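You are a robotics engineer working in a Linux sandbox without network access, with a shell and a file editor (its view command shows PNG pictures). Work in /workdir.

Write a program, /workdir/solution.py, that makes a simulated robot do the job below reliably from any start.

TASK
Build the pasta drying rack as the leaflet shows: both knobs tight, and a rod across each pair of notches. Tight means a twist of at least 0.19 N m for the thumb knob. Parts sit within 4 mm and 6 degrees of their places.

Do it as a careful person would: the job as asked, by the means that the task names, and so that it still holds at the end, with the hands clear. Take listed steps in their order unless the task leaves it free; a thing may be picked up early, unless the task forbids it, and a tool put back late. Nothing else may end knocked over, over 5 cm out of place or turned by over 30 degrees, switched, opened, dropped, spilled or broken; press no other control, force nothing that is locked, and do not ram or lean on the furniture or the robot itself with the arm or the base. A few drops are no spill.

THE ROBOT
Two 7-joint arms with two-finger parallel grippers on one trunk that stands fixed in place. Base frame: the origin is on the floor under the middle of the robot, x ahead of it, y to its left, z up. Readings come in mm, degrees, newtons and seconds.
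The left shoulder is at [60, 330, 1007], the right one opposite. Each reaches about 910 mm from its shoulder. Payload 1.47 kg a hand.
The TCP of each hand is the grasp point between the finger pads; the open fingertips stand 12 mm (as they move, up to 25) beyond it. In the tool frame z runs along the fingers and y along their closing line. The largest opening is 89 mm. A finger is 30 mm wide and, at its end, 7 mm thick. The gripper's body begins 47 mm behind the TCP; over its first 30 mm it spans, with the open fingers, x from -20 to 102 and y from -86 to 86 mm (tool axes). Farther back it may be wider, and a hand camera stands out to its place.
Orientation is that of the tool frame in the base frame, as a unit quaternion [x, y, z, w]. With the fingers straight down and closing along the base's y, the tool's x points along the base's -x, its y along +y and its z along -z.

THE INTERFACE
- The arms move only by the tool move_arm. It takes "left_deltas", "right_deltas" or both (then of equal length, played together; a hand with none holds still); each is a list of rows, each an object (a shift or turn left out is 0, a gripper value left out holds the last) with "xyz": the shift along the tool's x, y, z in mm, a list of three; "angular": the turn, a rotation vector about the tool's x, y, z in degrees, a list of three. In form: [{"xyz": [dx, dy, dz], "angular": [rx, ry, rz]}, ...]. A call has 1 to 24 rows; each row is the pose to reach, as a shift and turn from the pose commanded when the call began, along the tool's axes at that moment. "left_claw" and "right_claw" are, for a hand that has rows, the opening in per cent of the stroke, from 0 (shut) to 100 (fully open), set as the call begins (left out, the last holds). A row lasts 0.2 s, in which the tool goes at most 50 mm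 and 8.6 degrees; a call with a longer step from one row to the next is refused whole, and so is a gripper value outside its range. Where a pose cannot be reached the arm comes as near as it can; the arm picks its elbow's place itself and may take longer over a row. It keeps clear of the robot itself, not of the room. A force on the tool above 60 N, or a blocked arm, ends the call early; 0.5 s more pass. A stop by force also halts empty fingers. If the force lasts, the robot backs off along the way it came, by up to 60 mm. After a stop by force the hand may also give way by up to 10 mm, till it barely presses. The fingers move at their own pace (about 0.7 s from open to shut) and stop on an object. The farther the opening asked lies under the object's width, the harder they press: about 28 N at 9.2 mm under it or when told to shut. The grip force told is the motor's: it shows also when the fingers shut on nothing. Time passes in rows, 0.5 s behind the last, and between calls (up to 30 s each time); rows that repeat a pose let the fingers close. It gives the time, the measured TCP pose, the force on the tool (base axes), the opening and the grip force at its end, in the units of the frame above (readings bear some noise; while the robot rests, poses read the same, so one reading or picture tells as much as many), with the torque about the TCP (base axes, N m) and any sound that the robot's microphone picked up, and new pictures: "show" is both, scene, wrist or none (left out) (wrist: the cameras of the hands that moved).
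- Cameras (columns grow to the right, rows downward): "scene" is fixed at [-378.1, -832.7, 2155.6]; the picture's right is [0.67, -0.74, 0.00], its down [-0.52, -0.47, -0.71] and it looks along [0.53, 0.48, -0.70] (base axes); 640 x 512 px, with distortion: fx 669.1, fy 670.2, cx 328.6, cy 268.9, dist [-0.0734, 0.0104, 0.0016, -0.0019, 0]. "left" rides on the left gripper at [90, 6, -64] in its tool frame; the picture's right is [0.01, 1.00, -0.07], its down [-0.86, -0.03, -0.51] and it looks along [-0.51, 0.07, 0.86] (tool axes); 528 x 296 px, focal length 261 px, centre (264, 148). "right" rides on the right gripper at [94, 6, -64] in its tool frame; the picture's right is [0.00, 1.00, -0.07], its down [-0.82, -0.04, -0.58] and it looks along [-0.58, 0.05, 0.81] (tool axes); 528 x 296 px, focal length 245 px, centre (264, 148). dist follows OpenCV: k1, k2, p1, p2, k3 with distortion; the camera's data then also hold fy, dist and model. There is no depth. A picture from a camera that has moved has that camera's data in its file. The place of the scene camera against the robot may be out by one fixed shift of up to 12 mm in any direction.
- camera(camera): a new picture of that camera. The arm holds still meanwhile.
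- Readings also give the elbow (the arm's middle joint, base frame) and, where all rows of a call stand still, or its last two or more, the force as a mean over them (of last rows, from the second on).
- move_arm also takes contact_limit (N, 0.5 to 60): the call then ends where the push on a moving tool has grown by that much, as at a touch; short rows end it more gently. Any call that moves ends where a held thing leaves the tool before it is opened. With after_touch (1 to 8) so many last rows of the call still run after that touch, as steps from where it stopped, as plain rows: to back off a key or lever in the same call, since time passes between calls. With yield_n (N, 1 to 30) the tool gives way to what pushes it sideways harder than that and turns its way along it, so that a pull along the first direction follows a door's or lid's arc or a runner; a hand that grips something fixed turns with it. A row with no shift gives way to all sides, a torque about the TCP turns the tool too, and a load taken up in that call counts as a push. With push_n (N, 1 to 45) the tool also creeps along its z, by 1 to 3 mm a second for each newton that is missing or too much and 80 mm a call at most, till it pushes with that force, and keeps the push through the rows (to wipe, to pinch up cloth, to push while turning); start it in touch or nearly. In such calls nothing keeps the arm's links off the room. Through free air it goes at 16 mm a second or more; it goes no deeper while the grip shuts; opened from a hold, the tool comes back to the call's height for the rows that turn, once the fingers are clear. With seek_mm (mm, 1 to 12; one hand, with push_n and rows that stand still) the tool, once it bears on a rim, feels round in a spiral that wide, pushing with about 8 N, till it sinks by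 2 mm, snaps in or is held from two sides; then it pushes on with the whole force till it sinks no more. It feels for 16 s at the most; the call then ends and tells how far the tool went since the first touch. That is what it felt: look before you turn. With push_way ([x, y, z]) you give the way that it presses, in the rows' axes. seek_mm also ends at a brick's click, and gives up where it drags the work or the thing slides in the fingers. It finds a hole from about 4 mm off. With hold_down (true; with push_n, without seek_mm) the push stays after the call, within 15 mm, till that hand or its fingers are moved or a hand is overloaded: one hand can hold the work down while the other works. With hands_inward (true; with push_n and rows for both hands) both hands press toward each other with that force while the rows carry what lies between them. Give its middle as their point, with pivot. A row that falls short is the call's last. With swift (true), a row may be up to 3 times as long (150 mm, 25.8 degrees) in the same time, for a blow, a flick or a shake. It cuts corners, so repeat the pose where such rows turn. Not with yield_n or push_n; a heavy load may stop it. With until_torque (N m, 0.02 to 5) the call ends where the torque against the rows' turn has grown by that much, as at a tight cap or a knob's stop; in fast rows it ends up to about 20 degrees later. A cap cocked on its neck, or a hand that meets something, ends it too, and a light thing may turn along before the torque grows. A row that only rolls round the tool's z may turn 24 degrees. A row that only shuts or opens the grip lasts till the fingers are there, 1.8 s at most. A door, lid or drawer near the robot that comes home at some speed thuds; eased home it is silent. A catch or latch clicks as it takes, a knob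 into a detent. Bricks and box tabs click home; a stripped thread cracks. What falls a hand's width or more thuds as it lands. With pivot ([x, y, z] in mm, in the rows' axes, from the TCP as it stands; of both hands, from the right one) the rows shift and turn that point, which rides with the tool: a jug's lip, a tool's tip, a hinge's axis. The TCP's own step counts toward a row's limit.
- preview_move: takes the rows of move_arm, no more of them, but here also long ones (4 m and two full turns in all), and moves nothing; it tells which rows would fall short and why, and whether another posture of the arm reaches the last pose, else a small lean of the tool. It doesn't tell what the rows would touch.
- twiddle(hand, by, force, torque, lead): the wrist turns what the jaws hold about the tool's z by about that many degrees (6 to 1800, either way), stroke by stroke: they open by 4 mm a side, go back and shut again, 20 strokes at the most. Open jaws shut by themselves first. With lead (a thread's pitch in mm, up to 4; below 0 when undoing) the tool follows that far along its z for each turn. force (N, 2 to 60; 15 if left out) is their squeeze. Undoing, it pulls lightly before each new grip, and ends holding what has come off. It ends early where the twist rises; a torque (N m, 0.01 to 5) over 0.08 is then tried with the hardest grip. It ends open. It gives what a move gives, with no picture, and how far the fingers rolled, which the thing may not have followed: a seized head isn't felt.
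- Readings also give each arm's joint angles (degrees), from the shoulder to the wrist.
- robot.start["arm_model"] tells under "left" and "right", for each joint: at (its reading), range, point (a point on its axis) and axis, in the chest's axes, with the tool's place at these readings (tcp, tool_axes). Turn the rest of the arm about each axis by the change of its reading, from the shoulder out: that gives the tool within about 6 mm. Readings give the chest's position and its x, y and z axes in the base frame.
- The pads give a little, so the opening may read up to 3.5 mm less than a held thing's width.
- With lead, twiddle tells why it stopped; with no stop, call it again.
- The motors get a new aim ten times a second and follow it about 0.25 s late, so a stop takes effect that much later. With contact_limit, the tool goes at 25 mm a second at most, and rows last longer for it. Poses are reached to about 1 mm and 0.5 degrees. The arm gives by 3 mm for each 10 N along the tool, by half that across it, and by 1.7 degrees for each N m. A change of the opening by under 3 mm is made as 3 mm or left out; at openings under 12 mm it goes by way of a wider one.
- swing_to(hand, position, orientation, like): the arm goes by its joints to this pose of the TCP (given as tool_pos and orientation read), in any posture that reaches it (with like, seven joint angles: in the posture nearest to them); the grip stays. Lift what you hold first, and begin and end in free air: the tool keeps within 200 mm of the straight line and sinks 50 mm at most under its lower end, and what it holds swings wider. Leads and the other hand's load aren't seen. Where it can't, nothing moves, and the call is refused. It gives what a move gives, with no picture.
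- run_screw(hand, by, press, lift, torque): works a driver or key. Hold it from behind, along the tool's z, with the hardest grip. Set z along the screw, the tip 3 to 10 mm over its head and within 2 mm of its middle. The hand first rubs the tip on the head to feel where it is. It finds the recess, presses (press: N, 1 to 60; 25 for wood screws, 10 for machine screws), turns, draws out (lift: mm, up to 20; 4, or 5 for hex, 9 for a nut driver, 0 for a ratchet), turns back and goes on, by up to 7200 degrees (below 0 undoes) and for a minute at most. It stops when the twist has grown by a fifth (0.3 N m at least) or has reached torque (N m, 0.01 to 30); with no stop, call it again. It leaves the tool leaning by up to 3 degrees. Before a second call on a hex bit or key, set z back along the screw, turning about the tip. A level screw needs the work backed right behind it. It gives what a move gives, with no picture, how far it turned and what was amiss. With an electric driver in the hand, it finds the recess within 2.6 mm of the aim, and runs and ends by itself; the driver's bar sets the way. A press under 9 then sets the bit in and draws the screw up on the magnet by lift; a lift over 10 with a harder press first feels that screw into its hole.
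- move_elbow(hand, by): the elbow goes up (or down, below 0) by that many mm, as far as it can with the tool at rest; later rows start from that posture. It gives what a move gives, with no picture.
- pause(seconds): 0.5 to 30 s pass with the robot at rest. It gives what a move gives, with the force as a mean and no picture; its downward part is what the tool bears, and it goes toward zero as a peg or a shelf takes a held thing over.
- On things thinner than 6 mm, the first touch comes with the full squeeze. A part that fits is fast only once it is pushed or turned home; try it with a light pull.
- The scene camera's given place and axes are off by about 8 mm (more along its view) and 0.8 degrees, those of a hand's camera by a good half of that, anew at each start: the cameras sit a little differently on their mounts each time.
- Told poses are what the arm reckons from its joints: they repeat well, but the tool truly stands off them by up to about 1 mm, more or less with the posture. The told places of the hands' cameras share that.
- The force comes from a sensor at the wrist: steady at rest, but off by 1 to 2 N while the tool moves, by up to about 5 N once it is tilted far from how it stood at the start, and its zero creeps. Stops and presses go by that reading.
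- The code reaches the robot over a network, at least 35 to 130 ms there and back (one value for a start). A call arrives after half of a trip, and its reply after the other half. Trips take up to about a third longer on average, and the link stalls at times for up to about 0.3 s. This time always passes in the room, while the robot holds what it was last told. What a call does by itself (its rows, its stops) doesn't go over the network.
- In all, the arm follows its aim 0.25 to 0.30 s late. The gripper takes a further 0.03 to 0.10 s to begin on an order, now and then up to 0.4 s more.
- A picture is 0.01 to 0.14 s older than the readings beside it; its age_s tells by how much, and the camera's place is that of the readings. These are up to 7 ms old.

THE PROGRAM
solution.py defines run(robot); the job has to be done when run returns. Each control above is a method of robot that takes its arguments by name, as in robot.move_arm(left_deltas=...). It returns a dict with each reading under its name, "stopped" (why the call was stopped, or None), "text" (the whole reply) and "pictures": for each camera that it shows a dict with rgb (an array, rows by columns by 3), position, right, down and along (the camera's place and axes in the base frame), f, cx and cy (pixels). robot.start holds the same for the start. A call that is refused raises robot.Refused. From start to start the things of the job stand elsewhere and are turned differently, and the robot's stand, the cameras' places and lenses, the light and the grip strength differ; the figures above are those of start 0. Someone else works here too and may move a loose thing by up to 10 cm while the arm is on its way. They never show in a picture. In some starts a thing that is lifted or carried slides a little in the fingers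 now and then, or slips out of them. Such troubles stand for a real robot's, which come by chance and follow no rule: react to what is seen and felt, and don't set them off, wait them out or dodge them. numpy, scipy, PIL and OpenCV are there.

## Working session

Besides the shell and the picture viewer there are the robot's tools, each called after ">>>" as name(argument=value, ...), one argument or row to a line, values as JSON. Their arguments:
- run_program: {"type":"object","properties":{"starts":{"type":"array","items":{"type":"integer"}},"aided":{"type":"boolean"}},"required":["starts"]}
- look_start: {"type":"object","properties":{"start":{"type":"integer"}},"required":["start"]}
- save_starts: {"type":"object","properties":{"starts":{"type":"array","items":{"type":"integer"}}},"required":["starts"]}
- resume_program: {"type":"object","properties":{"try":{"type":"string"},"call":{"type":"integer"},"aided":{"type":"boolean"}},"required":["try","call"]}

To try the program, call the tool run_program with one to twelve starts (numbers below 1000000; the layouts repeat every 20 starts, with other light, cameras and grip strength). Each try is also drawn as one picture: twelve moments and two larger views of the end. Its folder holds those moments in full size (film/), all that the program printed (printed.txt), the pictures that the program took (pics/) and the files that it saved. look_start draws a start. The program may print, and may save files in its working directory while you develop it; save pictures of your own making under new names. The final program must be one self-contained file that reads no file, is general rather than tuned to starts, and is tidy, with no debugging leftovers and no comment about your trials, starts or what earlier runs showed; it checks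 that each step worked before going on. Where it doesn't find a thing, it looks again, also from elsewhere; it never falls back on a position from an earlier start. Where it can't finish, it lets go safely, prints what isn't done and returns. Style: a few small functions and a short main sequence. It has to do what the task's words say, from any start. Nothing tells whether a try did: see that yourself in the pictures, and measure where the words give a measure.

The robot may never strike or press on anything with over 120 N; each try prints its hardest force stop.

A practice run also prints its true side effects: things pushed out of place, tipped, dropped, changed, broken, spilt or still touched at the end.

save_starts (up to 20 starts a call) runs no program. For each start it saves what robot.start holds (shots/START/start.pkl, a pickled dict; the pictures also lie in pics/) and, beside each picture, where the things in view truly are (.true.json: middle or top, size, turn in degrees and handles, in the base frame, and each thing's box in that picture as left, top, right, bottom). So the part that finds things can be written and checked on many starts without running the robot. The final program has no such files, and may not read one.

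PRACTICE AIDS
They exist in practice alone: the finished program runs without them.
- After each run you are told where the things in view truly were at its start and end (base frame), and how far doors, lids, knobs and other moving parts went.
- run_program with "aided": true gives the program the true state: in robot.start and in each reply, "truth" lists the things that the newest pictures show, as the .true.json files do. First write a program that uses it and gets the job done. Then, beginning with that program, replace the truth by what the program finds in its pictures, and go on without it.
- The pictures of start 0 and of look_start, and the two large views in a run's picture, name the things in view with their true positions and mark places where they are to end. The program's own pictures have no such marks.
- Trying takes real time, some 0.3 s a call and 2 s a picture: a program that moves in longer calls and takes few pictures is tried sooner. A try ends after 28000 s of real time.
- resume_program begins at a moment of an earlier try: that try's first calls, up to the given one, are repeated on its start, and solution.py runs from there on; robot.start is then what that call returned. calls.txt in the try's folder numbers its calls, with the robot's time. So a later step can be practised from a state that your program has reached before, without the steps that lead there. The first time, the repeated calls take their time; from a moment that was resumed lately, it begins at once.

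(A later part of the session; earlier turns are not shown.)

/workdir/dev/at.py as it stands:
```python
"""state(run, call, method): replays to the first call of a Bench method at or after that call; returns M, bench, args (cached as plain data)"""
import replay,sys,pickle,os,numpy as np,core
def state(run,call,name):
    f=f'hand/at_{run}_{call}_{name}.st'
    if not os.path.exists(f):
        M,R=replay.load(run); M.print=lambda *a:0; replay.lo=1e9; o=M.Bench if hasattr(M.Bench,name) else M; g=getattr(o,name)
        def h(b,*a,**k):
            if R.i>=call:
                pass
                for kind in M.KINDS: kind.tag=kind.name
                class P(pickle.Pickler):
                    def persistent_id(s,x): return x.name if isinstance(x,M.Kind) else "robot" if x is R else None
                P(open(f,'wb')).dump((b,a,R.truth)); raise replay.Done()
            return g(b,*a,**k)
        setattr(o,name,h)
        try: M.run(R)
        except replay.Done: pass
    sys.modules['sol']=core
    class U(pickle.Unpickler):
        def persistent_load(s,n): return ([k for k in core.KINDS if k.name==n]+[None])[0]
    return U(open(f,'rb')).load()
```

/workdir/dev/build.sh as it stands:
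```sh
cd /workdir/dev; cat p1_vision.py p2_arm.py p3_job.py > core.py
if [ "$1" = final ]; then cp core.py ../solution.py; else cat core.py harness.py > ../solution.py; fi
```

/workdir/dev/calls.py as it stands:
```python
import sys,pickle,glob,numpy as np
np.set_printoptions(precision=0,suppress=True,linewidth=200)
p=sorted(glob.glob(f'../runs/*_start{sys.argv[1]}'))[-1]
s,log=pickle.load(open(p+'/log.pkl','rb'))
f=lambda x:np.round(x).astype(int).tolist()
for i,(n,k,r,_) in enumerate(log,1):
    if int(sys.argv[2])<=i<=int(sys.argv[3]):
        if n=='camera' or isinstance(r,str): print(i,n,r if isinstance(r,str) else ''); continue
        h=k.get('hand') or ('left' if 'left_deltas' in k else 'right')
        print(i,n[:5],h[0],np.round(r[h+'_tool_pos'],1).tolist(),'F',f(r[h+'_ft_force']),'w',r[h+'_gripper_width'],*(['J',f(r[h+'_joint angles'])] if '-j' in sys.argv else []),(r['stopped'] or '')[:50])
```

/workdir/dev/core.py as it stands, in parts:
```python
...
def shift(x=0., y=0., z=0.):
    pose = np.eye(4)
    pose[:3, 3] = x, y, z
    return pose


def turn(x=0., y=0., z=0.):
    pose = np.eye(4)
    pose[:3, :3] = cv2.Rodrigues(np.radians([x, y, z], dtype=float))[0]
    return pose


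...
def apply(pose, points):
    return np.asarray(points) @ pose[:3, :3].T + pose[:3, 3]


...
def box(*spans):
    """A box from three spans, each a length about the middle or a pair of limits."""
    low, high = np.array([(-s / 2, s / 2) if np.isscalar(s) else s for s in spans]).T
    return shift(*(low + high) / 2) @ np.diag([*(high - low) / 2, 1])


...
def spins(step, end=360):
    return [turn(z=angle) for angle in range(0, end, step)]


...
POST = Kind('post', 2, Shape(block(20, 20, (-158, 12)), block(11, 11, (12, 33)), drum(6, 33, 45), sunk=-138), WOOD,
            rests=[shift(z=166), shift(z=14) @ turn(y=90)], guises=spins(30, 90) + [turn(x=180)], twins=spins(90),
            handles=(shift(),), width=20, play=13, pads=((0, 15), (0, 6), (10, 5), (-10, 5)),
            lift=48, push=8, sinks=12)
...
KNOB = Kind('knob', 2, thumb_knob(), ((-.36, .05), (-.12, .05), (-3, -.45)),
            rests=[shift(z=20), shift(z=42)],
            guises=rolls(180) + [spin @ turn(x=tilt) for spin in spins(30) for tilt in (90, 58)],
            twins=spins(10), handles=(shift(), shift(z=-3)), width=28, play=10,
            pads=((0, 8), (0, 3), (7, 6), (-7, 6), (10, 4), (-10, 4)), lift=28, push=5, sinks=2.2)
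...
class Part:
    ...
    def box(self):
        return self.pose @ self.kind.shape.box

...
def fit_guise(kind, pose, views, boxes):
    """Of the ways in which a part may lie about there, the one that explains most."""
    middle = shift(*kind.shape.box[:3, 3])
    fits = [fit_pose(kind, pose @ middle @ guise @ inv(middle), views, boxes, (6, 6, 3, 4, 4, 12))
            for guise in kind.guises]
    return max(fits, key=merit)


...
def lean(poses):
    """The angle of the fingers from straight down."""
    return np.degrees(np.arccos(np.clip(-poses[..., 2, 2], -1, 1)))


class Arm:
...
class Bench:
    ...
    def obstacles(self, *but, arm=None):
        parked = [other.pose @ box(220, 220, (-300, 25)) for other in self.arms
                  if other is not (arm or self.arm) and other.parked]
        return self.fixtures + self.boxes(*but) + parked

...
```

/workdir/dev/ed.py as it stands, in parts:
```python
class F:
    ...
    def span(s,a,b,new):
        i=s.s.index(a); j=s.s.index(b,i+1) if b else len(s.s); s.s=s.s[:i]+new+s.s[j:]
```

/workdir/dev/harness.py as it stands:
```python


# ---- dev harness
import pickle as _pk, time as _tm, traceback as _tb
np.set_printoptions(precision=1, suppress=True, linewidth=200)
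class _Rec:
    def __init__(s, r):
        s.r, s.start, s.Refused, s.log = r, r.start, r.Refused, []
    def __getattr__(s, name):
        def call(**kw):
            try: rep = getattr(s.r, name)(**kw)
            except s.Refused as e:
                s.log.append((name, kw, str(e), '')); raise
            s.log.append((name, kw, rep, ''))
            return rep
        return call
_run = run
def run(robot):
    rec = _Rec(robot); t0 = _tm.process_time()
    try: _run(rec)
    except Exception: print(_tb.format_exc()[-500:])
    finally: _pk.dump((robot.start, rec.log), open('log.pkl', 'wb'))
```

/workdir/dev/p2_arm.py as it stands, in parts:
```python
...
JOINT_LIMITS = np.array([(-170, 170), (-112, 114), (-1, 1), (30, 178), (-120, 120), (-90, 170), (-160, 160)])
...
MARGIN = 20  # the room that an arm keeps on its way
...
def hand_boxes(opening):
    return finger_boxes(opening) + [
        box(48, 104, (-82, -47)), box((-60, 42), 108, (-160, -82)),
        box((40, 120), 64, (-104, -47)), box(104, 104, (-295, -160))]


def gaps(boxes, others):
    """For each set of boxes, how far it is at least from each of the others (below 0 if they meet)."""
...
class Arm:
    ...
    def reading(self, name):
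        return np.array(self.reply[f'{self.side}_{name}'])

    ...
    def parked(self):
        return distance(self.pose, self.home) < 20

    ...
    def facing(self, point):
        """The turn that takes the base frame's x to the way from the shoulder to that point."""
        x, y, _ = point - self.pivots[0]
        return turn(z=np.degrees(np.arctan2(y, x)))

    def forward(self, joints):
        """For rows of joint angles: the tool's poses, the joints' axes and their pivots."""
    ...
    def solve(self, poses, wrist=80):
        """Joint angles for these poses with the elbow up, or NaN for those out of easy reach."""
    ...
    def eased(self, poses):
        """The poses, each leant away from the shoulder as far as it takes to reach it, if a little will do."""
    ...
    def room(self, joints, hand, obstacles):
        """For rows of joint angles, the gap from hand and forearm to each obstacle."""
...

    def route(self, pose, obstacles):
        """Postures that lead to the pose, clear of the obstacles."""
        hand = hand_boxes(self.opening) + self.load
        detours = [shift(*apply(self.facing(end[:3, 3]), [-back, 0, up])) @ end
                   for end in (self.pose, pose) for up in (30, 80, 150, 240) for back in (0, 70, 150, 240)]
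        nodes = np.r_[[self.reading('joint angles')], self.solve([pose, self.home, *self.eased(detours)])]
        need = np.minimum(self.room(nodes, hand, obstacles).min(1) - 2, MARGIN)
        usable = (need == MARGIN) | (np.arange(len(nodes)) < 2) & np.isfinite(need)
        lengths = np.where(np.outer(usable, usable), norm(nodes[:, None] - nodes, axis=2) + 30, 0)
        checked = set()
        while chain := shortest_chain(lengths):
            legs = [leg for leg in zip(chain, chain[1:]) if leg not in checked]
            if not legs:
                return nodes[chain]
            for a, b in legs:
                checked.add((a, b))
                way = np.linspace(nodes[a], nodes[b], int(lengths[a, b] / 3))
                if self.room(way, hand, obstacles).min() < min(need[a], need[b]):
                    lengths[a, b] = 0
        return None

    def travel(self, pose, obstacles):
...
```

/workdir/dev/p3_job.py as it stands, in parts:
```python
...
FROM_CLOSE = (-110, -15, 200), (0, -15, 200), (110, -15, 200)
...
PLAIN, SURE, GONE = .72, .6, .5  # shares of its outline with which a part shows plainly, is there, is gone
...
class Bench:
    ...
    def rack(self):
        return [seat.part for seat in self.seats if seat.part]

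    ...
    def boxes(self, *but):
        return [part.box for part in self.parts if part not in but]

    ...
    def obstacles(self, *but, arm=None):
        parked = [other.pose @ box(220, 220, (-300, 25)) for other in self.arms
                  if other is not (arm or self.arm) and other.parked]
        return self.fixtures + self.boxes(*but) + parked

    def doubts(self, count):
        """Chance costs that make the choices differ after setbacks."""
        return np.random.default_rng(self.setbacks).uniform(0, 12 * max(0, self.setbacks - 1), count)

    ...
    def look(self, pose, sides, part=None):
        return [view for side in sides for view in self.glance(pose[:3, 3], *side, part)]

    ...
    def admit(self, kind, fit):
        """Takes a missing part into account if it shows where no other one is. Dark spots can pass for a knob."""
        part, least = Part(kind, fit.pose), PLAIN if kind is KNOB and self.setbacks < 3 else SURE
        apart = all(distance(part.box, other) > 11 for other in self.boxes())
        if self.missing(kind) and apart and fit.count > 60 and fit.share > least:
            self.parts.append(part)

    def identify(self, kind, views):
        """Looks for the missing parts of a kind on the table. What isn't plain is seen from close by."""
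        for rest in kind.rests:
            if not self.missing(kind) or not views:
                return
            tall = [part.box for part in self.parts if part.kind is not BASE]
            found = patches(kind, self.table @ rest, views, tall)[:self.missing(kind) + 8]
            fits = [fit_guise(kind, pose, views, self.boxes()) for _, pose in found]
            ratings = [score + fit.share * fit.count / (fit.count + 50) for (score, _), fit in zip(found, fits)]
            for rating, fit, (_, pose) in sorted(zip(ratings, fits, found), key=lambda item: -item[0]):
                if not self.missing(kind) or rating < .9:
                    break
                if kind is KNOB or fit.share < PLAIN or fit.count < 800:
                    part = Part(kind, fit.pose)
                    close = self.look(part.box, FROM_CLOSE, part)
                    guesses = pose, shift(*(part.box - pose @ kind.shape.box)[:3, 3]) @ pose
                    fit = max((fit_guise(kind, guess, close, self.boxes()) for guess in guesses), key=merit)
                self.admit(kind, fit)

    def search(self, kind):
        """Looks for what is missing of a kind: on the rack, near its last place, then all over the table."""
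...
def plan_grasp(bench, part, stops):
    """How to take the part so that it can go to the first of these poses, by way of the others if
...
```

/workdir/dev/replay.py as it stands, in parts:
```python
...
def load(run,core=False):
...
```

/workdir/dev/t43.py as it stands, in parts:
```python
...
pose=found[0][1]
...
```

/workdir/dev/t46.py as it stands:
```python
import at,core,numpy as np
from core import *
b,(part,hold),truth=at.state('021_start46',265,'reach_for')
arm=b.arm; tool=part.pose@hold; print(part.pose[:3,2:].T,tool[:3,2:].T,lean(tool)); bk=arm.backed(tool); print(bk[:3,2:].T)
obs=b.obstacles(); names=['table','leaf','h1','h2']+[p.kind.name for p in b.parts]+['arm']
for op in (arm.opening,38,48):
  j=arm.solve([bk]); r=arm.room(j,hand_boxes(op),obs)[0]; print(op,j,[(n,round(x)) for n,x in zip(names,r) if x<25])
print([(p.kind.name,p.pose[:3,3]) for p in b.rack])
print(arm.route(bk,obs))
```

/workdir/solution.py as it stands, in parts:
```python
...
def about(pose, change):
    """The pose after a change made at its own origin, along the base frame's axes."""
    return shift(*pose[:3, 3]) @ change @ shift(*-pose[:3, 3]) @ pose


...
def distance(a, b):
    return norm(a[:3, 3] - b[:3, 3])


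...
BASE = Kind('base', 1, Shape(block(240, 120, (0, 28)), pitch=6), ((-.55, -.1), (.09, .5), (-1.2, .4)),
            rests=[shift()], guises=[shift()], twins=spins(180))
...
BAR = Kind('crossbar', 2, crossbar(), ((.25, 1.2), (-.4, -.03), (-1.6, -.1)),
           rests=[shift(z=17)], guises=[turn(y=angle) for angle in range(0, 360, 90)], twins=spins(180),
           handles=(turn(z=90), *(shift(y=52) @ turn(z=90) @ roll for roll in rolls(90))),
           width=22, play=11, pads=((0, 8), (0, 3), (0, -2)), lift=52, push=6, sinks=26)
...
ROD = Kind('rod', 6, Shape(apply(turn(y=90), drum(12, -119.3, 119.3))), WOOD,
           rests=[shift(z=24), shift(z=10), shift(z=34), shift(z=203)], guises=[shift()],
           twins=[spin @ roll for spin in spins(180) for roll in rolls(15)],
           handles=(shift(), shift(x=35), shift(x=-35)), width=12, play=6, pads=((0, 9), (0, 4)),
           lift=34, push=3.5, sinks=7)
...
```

```bash
cd /workdir/dev && (python -c "
import at
at.state('021_start51',1100,'withdraw')" > /tmp/s51.txt 2>&1 &) ; python - <<'E'
from ed import F
with F('p2_arm.py') as r:
    r.span('''        """Postures that lead to the pose, clear of the obstacles."""''','''        checked = set()
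''','''        """Postures that lead to the pose, clear of the obstacles. A load stays over the table if it can."""
        hand, ends = hand_boxes(self.opening) + self.load, (self.pose, pose)
        detours = [shift(*apply(self.facing(end[:3, 3]), [-back, 0, up])) @ end
                   for end in ends for up in (30, 80, 150, 240) for back in (0, 70, 150, 240)]
        detours += [end @ shift(z=-back) for end in ends for back in (50, 110, 180)]
        nodes = np.r_[[self.reading('joint angles')], self.solve([pose, self.home, *self.eased(detours)])]
        need = np.minimum(self.room(nodes, hand, obstacles).min(1) - 2, MARGIN)
        usable = (need == MARGIN) | (np.arange(len(nodes)) < 2) & np.isfinite(need)
        ahead = np.array([*ends, self.home, *detours])[:, 0, 3]
        overhang = (ahead[:2].min() - ahead).clip(0) * len(self.load)
        lengths = np.where(np.outer(usable, usable), norm(nodes[:, None] - nodes, axis=2) + 30 + overhang, 0)
        checked = set()
''')
E
cat ed.py; grep -n "checked = set()" p2_arm.py; sh build.sh; python t46.py | tail -5
```

```text
class F:
    def __init__(s,p): s.p=p; s.s=open(p).read()
    def __enter__(s): return s
    def __exit__(s,*a):
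        if not a[0]: open(s.p,'w').write(s.s)
    def __call__(s,a,b):
        assert s.s.count(a)==1,(s.s.count(a),a)
        s.s=s.s.replace(a,b)
    def span(s,a,b,new):
        i=s.s.index(a); j=s.s.index(b,i+1) if b else len(s.s); s.s=s.s[:i]+new+s.s[j:]
165:        checked = set()
166:        checked = set()
36.0 [[ 50.8  66.8   0.   47.1 -43.6 106.5 136.5]] [('crossbar', 19)]
38 [[ 50.8  66.8   0.   47.1 -43.6 106.5 136.5]] [('crossbar', 19)]
48 [[ 50.8  66.8   0.   47.1 -43.6 106.5 136.5]] [('crossbar', 19)]
[('base', array([532.2, 103.2, 745.8])), ('post', array([616.9, 112.9, 902.4])), ('post', array([448.3,  92.8, 902.9])), ('crossbar', array([616.9, 112.6, 925.3])), ('crossbar', array([447.8,  92.5, 925.8]))]
None
```

```bash
cd /workdir/dev && sed -i '166d' p2_arm.py && sh build.sh && cat >> t46.py <<'E'
for d in (0,50,110,180):
  for up in (0,80):
    p=arm.eased([shift(z=up)@bk@shift(z=-d)])[0]; j=arm.solve([p]); r=arm.room(j,hand_boxes(46),obs)[0]; print(d,up,p[:3,3],j,[(n,x) for n,x in zip(names,r.round()) if x<25][:3])
for back in (70,150,240):
  for up in (30,80,150):
    p=arm.eased([shift(*apply(arm.facing(bk[:3,3]),[-back,0,up]))@bk])[0]; j=arm.solve([p]); r=arm.room(j,hand_boxes(46),obs)[0]; print(back,up,j,[(n,float(x)) for n,x in zip(names,r.round()) if x<25][:3])
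E
python t46.py | tail -17 | cut -c1-200
```

```text
0 0 [553.1   7.7 834.6] [[ 50.8  66.8   0.   47.1 -43.6 106.5 136.5]] [('crossbar', np.float64(19.0))]
0 80 [553.1   7.7 914.6] [[ 51.3  61.3   0.   44.7 -45.3 112.4 131. ]] [('crossbar', np.float64(18.0)), ('crossbar', np.float64(5.0))]
50 0 [544.6 -34.2 860.6] [[ 53.9  67.3   0.   40.8 -43.3 107.6 140.7]] []
50 80 [544.6 -34.2 940.6] [[ 54.3  58.4   0.   44.  -44.6 109.4 139.9]] [('crossbar', np.float64(21.0))]
110 0 [534.3 -84.4 891.8] [[nan nan nan nan nan nan nan]] [('table', np.float64(-inf)), ('leaf', np.float64(-inf)), ('h1', np.float64(-inf))]
110 80 [534.3 -84.4 971.8] [[nan nan nan nan nan nan nan]] [('table', np.float64(-inf)), ('leaf', np.float64(-inf)), ('h1', np.float64(-inf))]
180 0 [ 522.3 -143.   928.2] [[nan nan nan nan nan nan nan]] [('table', np.float64(-inf)), ('leaf', np.float64(-inf)), ('h1', np.float64(-inf))]
180 80 [ 522.3 -143.  1008.2] [[nan nan nan nan nan nan nan]] [('table', np.float64(-inf)), ('leaf', np.float64(-inf)), ('h1', np.float64(-inf))]
70 30 [[ 52.1  45.6   0.   79.1 -41.1  99.2 144.9]] [('post', 12.0), ('crossbar', -16.0)]
70 80 [[ 52.4  41.6   0.   77.8 -41.6 103.4 141.5]] [('post', 12.0), ('crossbar', -26.0)]
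70 150 [[ 53.   37.7   0.   73.4 -43.  109.9 136. ]] [('crossbar', 21.0)]
150 30 [[ 54.3  31.8   0.  101.9 -39.   93.5 152. ]] [('post', -10.0), ('crossbar', -23.0)]
150 80 [[ 54.7  27.1   0.  100.7 -39.1  98.3 148.5]] [('post', -10.0), ('crossbar', -21.0)]
150 150 [[ 55.3  22.    0.   96.8 -39.8 105.5 143.1]] [('post', 15.0)]
240 30 [[ 57.8  18.8   0.  121.9 -36.2  89.3 158.2]] [('post', 21.0), ('crossbar', 21.0)]
240 80 [[ 58.3  13.2   0.  120.6 -36.   95.2 154.4]] [('post', 22.0), ('crossbar', 20.0)]
240 150 [[ 59.2   7.1   0.  116.6 -36.4 103.7 148.9]] []
```

```bash
cd /workdir/dev && python - <<'E'
from ed import F
with F('p2_arm.py') as r:
    r.span('''    def route(self, pose, obstacles):''','''        checked = set()
''','''    def waypoints(self, pose, scatter):
        """Postures: the present one, that for the pose, home, some above and behind, and some at random."""
        detours = [shift(*apply(self.facing(end[:3, 3]), [-back, 0, up])) @ end
                   for end in (self.pose, pose) for up in (30, 80, 150, 240) for back in (0, 70, 150, 240)]
        nodes = np.r_[[self.reading('joint angles')], self.solve([pose, self.home, *self.eased(detours)])]
        strays = nodes[:2] + np.random.default_rng(0).normal(0, (12, 15, 0, 20, 15, 15, 20), (scatter, 2, 7))
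        return np.r_[nodes, strays.reshape(-1, 7).clip(*JOINT_LIMITS.T)]

    def route(self, pose, obstacles, scatter=0):
        """Postures that lead to the pose, clear of the obstacles. A load stays over the table if it can."""
        hand, nodes = hand_boxes(self.opening) + self.load, self.waypoints(pose, scatter)
        need = np.minimum(self.room(nodes, hand, obstacles).min(1) - 2, MARGIN)
        usable = (need == MARGIN) | (np.arange(len(nodes)) < 2) & np.isfinite(need)
        ahead = self.forward(np.nan_to_num(nodes))[0][:, 0, 3]
        overhang = (ahead[:2].min() - ahead).clip(0) * len(self.load)
        lengths = np.where(np.outer(usable, usable), norm(nodes[:, None] - nodes, axis=2) + 30 + overhang, 0)
''')
    r('''                    lengths[a, b] = 0
        return None
''','''                    lengths[a, b] = 0
        return None if scatter else self.route(pose, obstacles, 60)
''')
E
sh build.sh; sed -i '/^for d in (0,50/,$d' t46.py; cat >> t46.py <<'E'
import time
for seed in range(6):
    g=np.random.default_rng; np.random.default_rng=lambda s,g=g:g(seed); t=time.time(); c=arm.route(bk,obs); np.random.default_rng=g
    print(None if c is None else arm.forward(c)[0][:,:3,3].round().tolist(),round(time.time()-t,1))
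E
python t46.py | tail -11; cat /tmp/s51.txt; ls hand | grep start51
```

```text
48 [[ 50.8  66.8   0.   47.1 -43.6 106.5 136.5]] [('crossbar', 19)]
[('base', array([532.2, 103.2, 745.8])), ('post', array([616.9, 112.9, 902.4])), ('post', array([448.3,  92.8, 902.9])), ('crossbar', array([616.9, 112.6, 925.3])), ('crossbar', array([447.8,  92.5, 925.8]))]
[[ 12.1   5.9  -6.2 105.8  16.8  69.3  83.7]
 [ 50.6  51.2   0.   30.  -42.9  89.2 109.2]
 [ 50.8  66.8   0.   47.1 -43.6 106.5 136.5]]
[[555.0, 219.0, 998.0], [630.0, -100.0, 1113.0], [553.0, 8.0, 835.0]] 0.4
[[555.0, 219.0, 998.0], [510.0, -201.0, 986.0], [553.0, 8.0, 835.0]] 0.3
[[555.0, 219.0, 998.0], [574.0, -100.0, 1116.0], [553.0, 8.0, 835.0]] 0.2
[[555.0, 219.0, 998.0], [484.0, -209.0, 1033.0], [553.0, 8.0, 835.0]] 0.2
[[555.0, 219.0, 998.0], [647.0, -73.0, 992.0], [553.0, 8.0, 835.0]] 0.3
[[555.0, 219.0, 998.0], [604.0, -19.0, 1371.0], [553.0, 8.0, 835.0]] 0.4
```

```bash
cd /workdir/dev; grep -n "def waypoints" -A32 p2_arm.py | head -50; cat /tmp/s51.txt; ls hand | grep start51; ps aux | grep "at.state" | head -3
```

```text
153:    def waypoints(self, pose, scatter):
154-        """Postures: the present one, that for the pose, home, some above and behind, and some at random."""
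155-        detours = [shift(*apply(self.facing(end[:3, 3]), [-back, 0, up])) @ end
156-                   for end in (self.pose, pose) for up in (30, 80, 150, 240) for back in (0, 70, 150, 240)]
157-        nodes = np.r_[[self.reading('joint angles')], self.solve([pose, self.home, *self.eased(detours)])]
158-        strays = nodes[:2] + np.random.default_rng(0).normal(0, (12, 15, 0, 20, 15, 15, 20), (scatter, 2, 7))
159-        return np.r_[nodes, strays.reshape(-1, 7).clip(*JOINT_LIMITS.T)]
160-
161-    def route(self, pose, obstacles, scatter=0):
162-        """Postures that lead to the pose, clear of the obstacles. A load stays over the table if it can."""
163-        hand, nodes = hand_boxes(self.opening) + self.load, self.waypoints(pose, scatter)
164-        need = np.minimum(self.room(nodes, hand, obstacles).min(1) - 2, MARGIN)
165-        usable = (need == MARGIN) | (np.arange(len(nodes)) < 2) & np.isfinite(need)
166-        ahead = self.forward(np.nan_to_num(nodes))[0][:, 0, 3]
167-        overhang = (ahead[:2].min() - ahead).clip(0) * len(self.load)
168-        lengths = np.where(np.outer(usable, usable), norm(nodes[:, None] - nodes, axis=2) + 30 + overhang, 0)
169-        checked = set()
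170-        while chain := shortest_chain(lengths):
171-            legs = [leg for leg in zip(chain, chain[1:]) if leg not in checked]
172-            if not legs:
173-                return nodes[chain]
174-            for a, b in legs:
175-                checked.add((a, b))
176-                way = np.linspace(nodes[a], nodes[b], int(lengths[a, b] / 3))
177-                if self.room(way, hand, obstacles).min() < min(need[a], need[b]):
178-                    lengths[a, b] = 0
179-        return None if scatter else self.route(pose, obstacles, 60)
180-
181-    def travel(self, pose, obstacles):
182-        """Swings to the pose by a clear way, and tells whether there was one."""
183-        chain = self.route(pose, obstacles)
184-        if chain is None:
185-            return False
agent     7541  0.0  0.0   4324  2620 ?        S    11:56   0:00 grep at.state
```

```bash
cd /workdir/dev && python - <<'E'
from ed import F
with F('p3_job.py') as r:
    r.span('''                    part = Part(kind, fit.pose)
                    close = self.look''','''                self.admit(kind, fit)

    def search''','''                    fit = self.fit_closely(Part(kind, fit.pose), pose)
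''')
    r('''    def identify(self, kind, views):''','''    def fit_closely(self, part, patch):
        """Fits a part to pictures from close by: resting as its patch does or, if that isn't plain, propped up."""
        def best(guesses):
            return max((fit_guise(part.kind, guess, views, self.boxes()) for guess in guesses), key=merit)

        views, middle = self.look(part.box, FROM_CLOSE, part), shift(*part.box[:3, 3])
        fit = best([patch, shift(*(middle - patch @ part.kind.shape.box)[:3, 3]) @ patch])
        if part.kind is KNOB or fit.share > PLAIN:
            return fit
        slants = [shift(z=8) @ middle @ spin @ turn(x=10) @ inv(middle @ spin) @ part.pose for spin in spins(60)]
        return best([best([fit.pose, part.pose, *slants]).pose])

    def identify(self, kind, views):''')
E
sh build.sh; sed -i '/^for vs in/,$d' t43.py; cat >> t43.py <<'E'
fit=fit_guise(POST,pose,far,boxes); b.look=lambda *a:close
t=time.time(); fit=b.fit_closely(Part(POST,fit.pose),pose); print(fit.share,fit.count,(fit.pose@POST.shape.box)[:3,3],fit.pose[:3,2],time.time()-t)
b.admit(POST,fit); p=plan_grasp(b,b.parts[-1],[b.seats[1].entry]); print(p and (p[0].side,lean(p[2])))
p=plan_grasp(b,b.parts[-1],[b.seats[2].entry]); print(p and (p[0].side,lean(p[2])))
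E
python t43.py
```

```text
[166, 169, 171, 174, 176, 182]
[(0.72, array([370.3, -32.4, 759.4])), (0.28, array([255.7, 382.5, 759.4])), (0.26, array([265.8, 352.9, 759.4]))]
0.9073756432246999 583 [332.3 -87.8 768.2] [-0.6 -0.8 -0.2] 1.5905585289001465
('left', np.float64(26.60033741138218))
('left', np.float64(26.60033741138218))
```

```bash
cd /workdir/dev && sed -i 's/return best(\[best(\[fit.pose, part.pose, \*slants\]).pose\])/return best([fit.pose, part.pose, *slants])/' p3_job.py && sh build.sh && python t43.py | tail -3; ls hand | grep start51; cat /tmp/s51.txt
```

```text
0.8455008488964346 589 [335.  -84.5 769.1] [-0.6 -0.8 -0.2] 1.4454147815704346
('left', np.float64(26.579456682622684))
('left', np.float64(26.579456682622684))
```

```bash
cd /workdir/dev && python - <<'E'
from ed import F
with F('p3_job.py') as r:
    r('''        return best([fit.pose, part.pose, *slants])''','''        fit = best([fit.pose, part.pose, *slants])
        return best([fit.pose])''')
E
sh build.sh; python calls.py 51 1144 1152 -j | cut -c1-200; for i in $(seq 55); do ls hand | grep -q start51 && break; sleep 10; done; ls hand | grep start51; cat /tmp/s51.txt
```

```text
1144 camera 
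1145 swing l [447.4, -95.5, 1044.2] F [1, 0, -1] w 46.4 J [46, -1, 3, 116, -9, 37, -73] 
1146 swing l [328.1, -299.3, 851.2] F [2, 0, -1] w 46.4 J [65, 34, 2, 102, -25, 17, -136] 
1147 camera 
1148 swing l [363.8, -292.8, 858.3] F [1, 0, -1] w 46.1 J [66, 34, -2, 101, 5, 15, -5] 
1149 camera 
1150 swing l [393.4, -315.0, 852.5] F [0, 0, -1] w 46.1 J [61, 46, 0, 74, 10, 44, 47] 
1151 swing l [394.4, -307.9, 862.4] F [0, -1, -1] w 46.1 J [58, 59, -1, 47, 16, 72, 98] 
1152 camera 
at_021_start51_1100_withdraw.st
```

```bash
cd /workdir/dev && cat > t51.py <<'E'
import at,core,numpy as np,time
from core import *
b,_,truth=at.state('021_start51',1100,'withdraw')
names=['table','leaf','h1','h2']+[p.kind.name for p in b.parts]+['arm']
print(b.arm.side)
for arm in b.arms:
    b.arm=arm; obs=b.obstacles(); j=arm.reading('joint angles'); r=arm.room(j[None],hand_boxes(arm.opening),obs)[0]
    print(arm.side,arm.pose[:3,3],arm.parked,j,[(n,float(x)) for n,x in zip(names,r.round()) if x<25])
    t=time.time(); print(arm.route(arm.home,obs),time.time()-t)
print([(p.kind.name,p.pose[:3,3]) for p in b.parts if p.kind is KNOB])
E
python t51.py; python calls.py 51 1153 1300 -j | cut -c1-260 | tail -32 | uniq -f1 | head -24
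```

```text
right
left [ 280.1  461.1 1126.8] True [-31.8 -41.2   0.7 125.5   0.2  95.6 -31.4] []
[[-31.8 -41.2   0.7 125.5   0.2  95.6 -31.4]
 [-31.  -41.    0.  125.3  -0.   95.7 -31. ]] 0.014681339263916016
right [180.3 275.3 807.6] False [ 78.1  28.7   1.3 117.8  10.    7.3 -27.1] []
[[ 78.1  28.7   1.3 117.8  10.    7.3 -27.1]
 [ 78.4   0.4   0.  128.4   5.1  25.  -22.3]
 [-31.  -41.    0.  125.3   0.   95.7 -31. ]] 0.06741547584533691
[('knob', array([427.8, 123.3, 945. ]))]
1269 swing_to it found no way there; nothing moved
1290 swing r [179.5, 280.0, 808.6] F [0, 2, 0] w 88.7 J [79, 29, 1, 117, 11, 8, -28] 
1291 swing_to it found no way there; nothing moved
1293 swing r [217.2, 284.6, 825.6] F [-1, 1, 0] w 88.7 J [73, 32, 1, 102, 14, 32, 33] 
1294 swing r [241.8, 273.7, 865.3] F [-1, 2, 0] w 88.7 J [68, 35, 0, 87, 17, 56, 93] 
1295 camera 
1296 swing_to it found no way there; nothing moved
1299 swing r [208.8, 255.6, 865.9] F [-1, 2, 0] w 88.7 J [74, 22, 0, 111, 13, 31, 11] 
1300 camera 
```

```bash
cd /workdir/dev && python - <<'E'
import pickle,numpy as np
start,log=pickle.load(open('../runs/021_start51/log.pkl','rb')); print(len(log))
last=max(i for i,l in enumerate(log) if not isinstance(l[2],str))
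for i in list(range(last-3,last+3))+[len(log)-2,len(log)-1]:
    n,k,r,_=log[i]; print(i,n,np.round(k.get('position',0)),np.round(k.get('like',0)),r if isinstance(r,str) else r.get('right_joint angles'))
import glob,collections
# refusals in all recent runs
for d in sorted(glob.glob('../runs/019*')+glob.glob('../runs/020*')+glob.glob('../runs/021*')):
    start,log=pickle.load(open(d+'/log.pkl','rb'))
    c=collections.Counter(l[2][:40] for l in log if isinstance(l[2],str))
    lo=min((l[1]['position'][0],l[1]['position'][2]) for l in log if l[0]=='swing_to' and not isinstance(l[2],str))
    print(d[8:],len(log),dict(c),np.round(lo))
E
```

```text
1608
1588 swing_to [156. 255. 878.] [ 82.  19.   1. 113. -19.  33.  12.] it found no way there; nothing moved
1589 swing_to [187. 272. 880.] [ 79.  22.   1. 110. -14.  30.  13.] it found no way there; nothing moved
1590 swing_to [130. 288. 915.] [ 84.  22.   0. 102.  -8.  41.  -5.] it found no way there; nothing moved
1591 swing_to [180. 275. 807.] [ 79.  29.   1. 118.  13.   7. -30.] [78.1, 28.7, 1.3, 117.8, 10.0, 7.3, -27.1]
1592 swing_to [159. 229. 775.] [ 84.  30.   0. 134.  15. -20. -72.] it found no way there; nothing moved
1593 swing_to [ 93. 256. 874.] [ 86.  16.   1. 122. -23.  18. -10.] it found no way there; nothing moved
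1606 swing_to [167. 207. 958.] [ 78.   0.   0. 128.   5.  25. -22.] it found no way there; nothing moved
1607 swing_to [167. 207. 958.] [ 78.   0.   0. 128.   5.  25. -22.] it found no way there; nothing moved
019_start10 485 {} [ 280. 1127.]
019_start11 516 {} [ 280. 1127.]
019_start12 607 {} [ 280. 1127.]
019_start20 558 {} [ 280. 1127.]
019_start28 760 {'it found no way there; nothing moved': 261} [ 59. 924.]
019_start4 572 {} [ 276. 1074.]
019_start5 511 {} [ 251. 1120.]
019_start6 503 {} [ 280. 1127.]
020_start12 487 {} [ 280. 1127.]
020_start14 460 {} [ 280. 1127.]
020_start15 548 {'it found no way there; nothing moved': 1} [ 185. 1065.]
020_start16 517 {} [ 236. 1035.]
020_start17 482 {} [ 280. 1127.]
020_start19 400 {} [270. 858.]
020_start28 542 {} [ 280. 1127.]
020_start33 514 {} [213. 866.]
021_start19 704 {} [185. 923.]
021_start30 566 {} [ 280. 1127.]
021_start37 732 {} [ 280. 1127.]
021_start43 871 {} [213. 893.]
021_start46 295 {} [ 280. 1127.]
021_start51 1608 {'it found no way there; nothing moved': 458} [ 92. 939.]
```

```bash
cd /workdir/dev && cat > trunk.py <<'E'
import pickle,numpy as np,glob,types
from core import *
T=[box((-300,x),900,(0,1100)) for x in (100,)]
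for d in sorted(glob.glob('../runs/019*')+glob.glob('../runs/020*')+glob.glob('../runs/021*')):
    start,log=pickle.load(open(d+'/log.pkl','rb'))
    R=types.SimpleNamespace(start=start); A={s:Arm(R,s) for s in('left','right')}
    ok,no=[],[]
    for n,k,r,_ in log:
        if n=='swing_to':
            g=A[k['hand']].room(np.array([k['like']]),hand_boxes(89),T)[0,0]; (no if isinstance(r,str) else ok).append(g)
    print(d[8:],np.sort(ok)[:6].round(),np.percentile(no,[10,50,80,90,97]).round() if no else '')
E
python trunk.py
```

```text
019_start10 [ 2. 16. 23. 24. 27. 31.] 
019_start11 [-15. -14.  -4.   1.   8.  10.] 
019_start12 [-11.   0.  12.  17.  22.  47.] 
019_start20 [54. 65. 78. 78. 78. 79.] 
019_start28 [-183. -146. -127. -111.  -77.  -77.] [-135.  -83.  -48.  -31.  -14.]
019_start4 [-26. -24.   8.  12.  20.  23.] 
019_start5 [-27. -11.  -2.  -1.   8.   9.] 
019_start6 [38. 53. 60. 61. 61. 64.] 
020_start12 [-11.   1.   4.  17.  19.  21.] 
020_start14 [53. 57. 60. 63. 64. 68.] 
020_start15 [-20. -15.  -5.   6.   8.  18.] [-11. -11. -11. -11. -11.]
020_start16 [-27.   3.   5.   7.  16.  18.] 
020_start17 [41. 48. 59. 61. 63. 65.] 
020_start19 [-2.  8. 24. 24. 24. 24.] 
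020_start28 [55. 59. 66. 66. 71. 72.] 
020_start33 [-76. -28. -19. -13.  -7.  -3.] 
021_start19 [-98. -93. -89. -77. -66. -58.] 
021_start30 [12. 20. 24. 25. 28. 32.] 
021_start37 [24. 24. 24. 24. 24. 24.] 
021_start43 [-20. -18.  -1.  -1.   1.   1.] 
021_start46 [34. 41. 50. 58. 68. 68.] 
021_start51 [-150. -103.  -76.  -75.  -75.  -75.] [-110.  -50.  -28.  -17.   -8.]
```

View /workdir/start0/pics/000_scene.png

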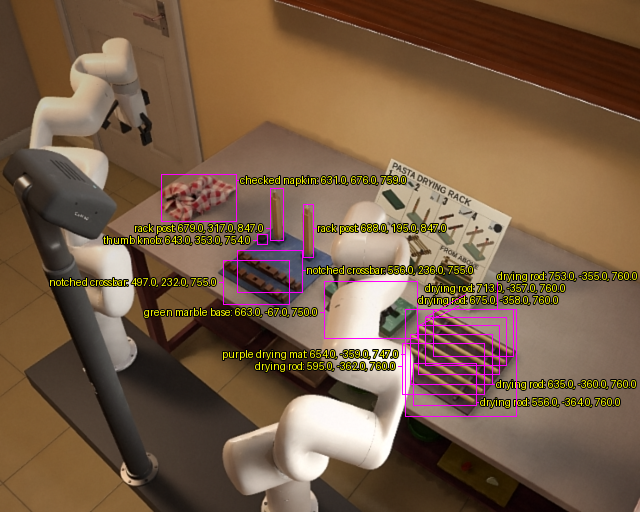

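```bash
cd /workdir/dev && cat > trunk.py <<'E'
import pickle,numpy as np,glob,types
from core import *
OK=[];NO=[]
for d in sorted(glob.glob('../runs/019*')+glob.glob('../runs/020*')+glob.glob('../runs/021*')):
    start,log=pickle.load(open(d+'/log.pkl','rb'))
    R=types.SimpleNamespace(start=start); A={s:Arm(R,s) for s in('left','right')}
    T=[shift(*a.pivots[0])@box(130,130,(-300,60)) for a in A.values()]+[box((-300,200),1200,(0,745))]
    ok,no=[],[]
    for n,k,r,_ in log:
        if n=='swing_to':
            g=A[k['hand']].room(np.array([k['like']]),hand_boxes(60),T)[0]
            if k['hand']=='right': g=g[[1,0,2]]
            (no if isinstance(r,str) else ok).append(g)
    print(d[8:],np.min(ok,0).round(),(np.min(no,1)<20).mean() if no else '',np.percentile(np.min(no,1),[10,50,80,90,97]).round() if no else '')
print(A['left'].pivots[0])
E
python trunk.py
```

```text
019_start10 [ -9. 108.  80.]  
019_start11 [-6. 70. 78.]  
019_start12 [ -4.  83. 106.]  
019_start20 [ 61. 109. 123.]  
019_start28 [-6.  4. 78.] 0.9770114942528736 [-80. -43. -12.   0.  15.]
019_start4 [-5. 71. 71.]  
019_start5 [-12. 106.  73.]  
019_start6 [ 13.  80. 142.]  
020_start12 [-4. 87. 79.]  
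020_start14 [ 69. 166. 163.]  
020_start15 [ 6. 48. 87.] 1.0 [12. 12. 12. 12. 12.]
020_start16 [-7. 56. 78.]  
020_start17 [ 15. 131. 142.]  
020_start19 [ -1. 136.  89.]  
020_start28 [ 61. 146. 164.]  
020_start33 [-5. 33. 82.]  
021_start19 [-13. 105.  42.]  
021_start30 [-5. 91. 83.]  
021_start37 [ -1. 121.  90.]  
021_start43 [-4. 70. 41.]  
021_start46 [ 16. 132. 141.]  
021_start51 [ -9. -14.  33.] 0.9519650655021834 [-78. -31.  -9.  -0.  36.]
[  60.1  330.  1006.9]
```

```bash
cd /workdir/dev && sed -i 's/^    print(d\[8:\],.*/    OK+=ok; NO+=no/' trunk.py && cat >> trunk.py <<'E'
NO=np.array(NO); OK=np.array(OK)
print((NO[:,1]<20).mean(),((NO[:,1]<20)|(NO[:,0]<-15)).mean(),((NO[:,1]<20)|(NO[:,0]<0)).mean(),(OK[:,0]<0).mean(),(OK[:,0]<20).mean())
print(np.percentile(NO[NO[:,1]>=20],[0,25,50,75,100],axis=0).round())
E
python trunk.py
```

```text
[  60.1  330.  1006.9]
0.9583333333333334 0.9597222222222223 0.9597222222222223 0.008471704506946797 0.01880718400542189
[[-28.  21.  38.]
 [114.  30. 111.]
 [141.  36. 274.]
 [141.  36. 274.]
 [141. 479. 274.]]
```

```bash
cd /workdir/dev && python - <<'E'
from ed import F
with F('p3_job.py') as r:
    r.span('''        parked = [other.pose @ box(220''','''
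    def doubts''','''        """The boxes that an arm has to keep clear of, with the other arm's column and its parked hand."""
        other = next(other for other in self.arms if other is not (arm or self.arm))
        column, hand = shift(*other.pivots[0]) @ box(140, 140, (-300, 70)), other.pose @ box(220, 220, (-300, 25))
        return self.fixtures + self.boxes(*but) + [column] + [hand] * other.parked
''')
with F('p2_arm.py') as r:
    r("return distance(self.pose, self.home) < 20","return bool(distance(self.pose, self.home) < 20)")
E
cat > move.py <<'E'

# ---- drop injection
_rng = None; _done = {}
def _mk(bench):
    global _rng
    if _rng is None: _rng = np.random.default_rng(int(bench.arm.robot.start['pictures']['left']['rgb'].sum()))
    a = _rng.uniform(0, 360); d = _rng.uniform(15, 100)
    return shift(*apply(turn(z=a), [d, 0, 0])) @ turn(z=_rng.uniform(-15, 15)), d
_pick = pick
def pick(bench, part, hold):
    change, d = _mk(bench)
    if part.kind in (BAR, KNOB, ROD) and part.kind not in _done and _rng.random() < .6:
        new = about(part.pose, change)
        if gaps([new @ part.kind.shape.box], bench.boxes(part)).min() > 5:
            _done[part.kind] = 1; part.pose = new; print('MOVED', part.kind.name, round(d))
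    return _pick(bench, part, hold)
_place = place
def place(bench, pose, seat=None):
    change, d = _mk(bench)
    if seat and BASE not in _done and _rng.random() < .3:
        base = bench.rack[0]; T = about(base.pose, change) @ inv(base.pose)
        if gaps([T @ base.box], bench.boxes(*bench.rack)).min() > 5:
            _done[BASE] = 1; print('MOVED base', round(d), seat.kind.name)
            for p in bench.rack: p.pose = T @ p.pose
            pose = seat.entry
    return _place(bench, pose, seat)
E
sh build.sh; cat move.py >> ../solution.py; python -c "import ast;ast.parse(open('../solution.py').read())"; python t46.py | tail -2
```

```text
[[555.0, 219.0, 998.0], [647.0, -73.0, 992.0], [553.0, 8.0, 835.0]] 0.3
[[555.0, 219.0, 998.0], [604.0, -19.0, 1371.0], [553.0, 8.0, 835.0]] 0.4
```

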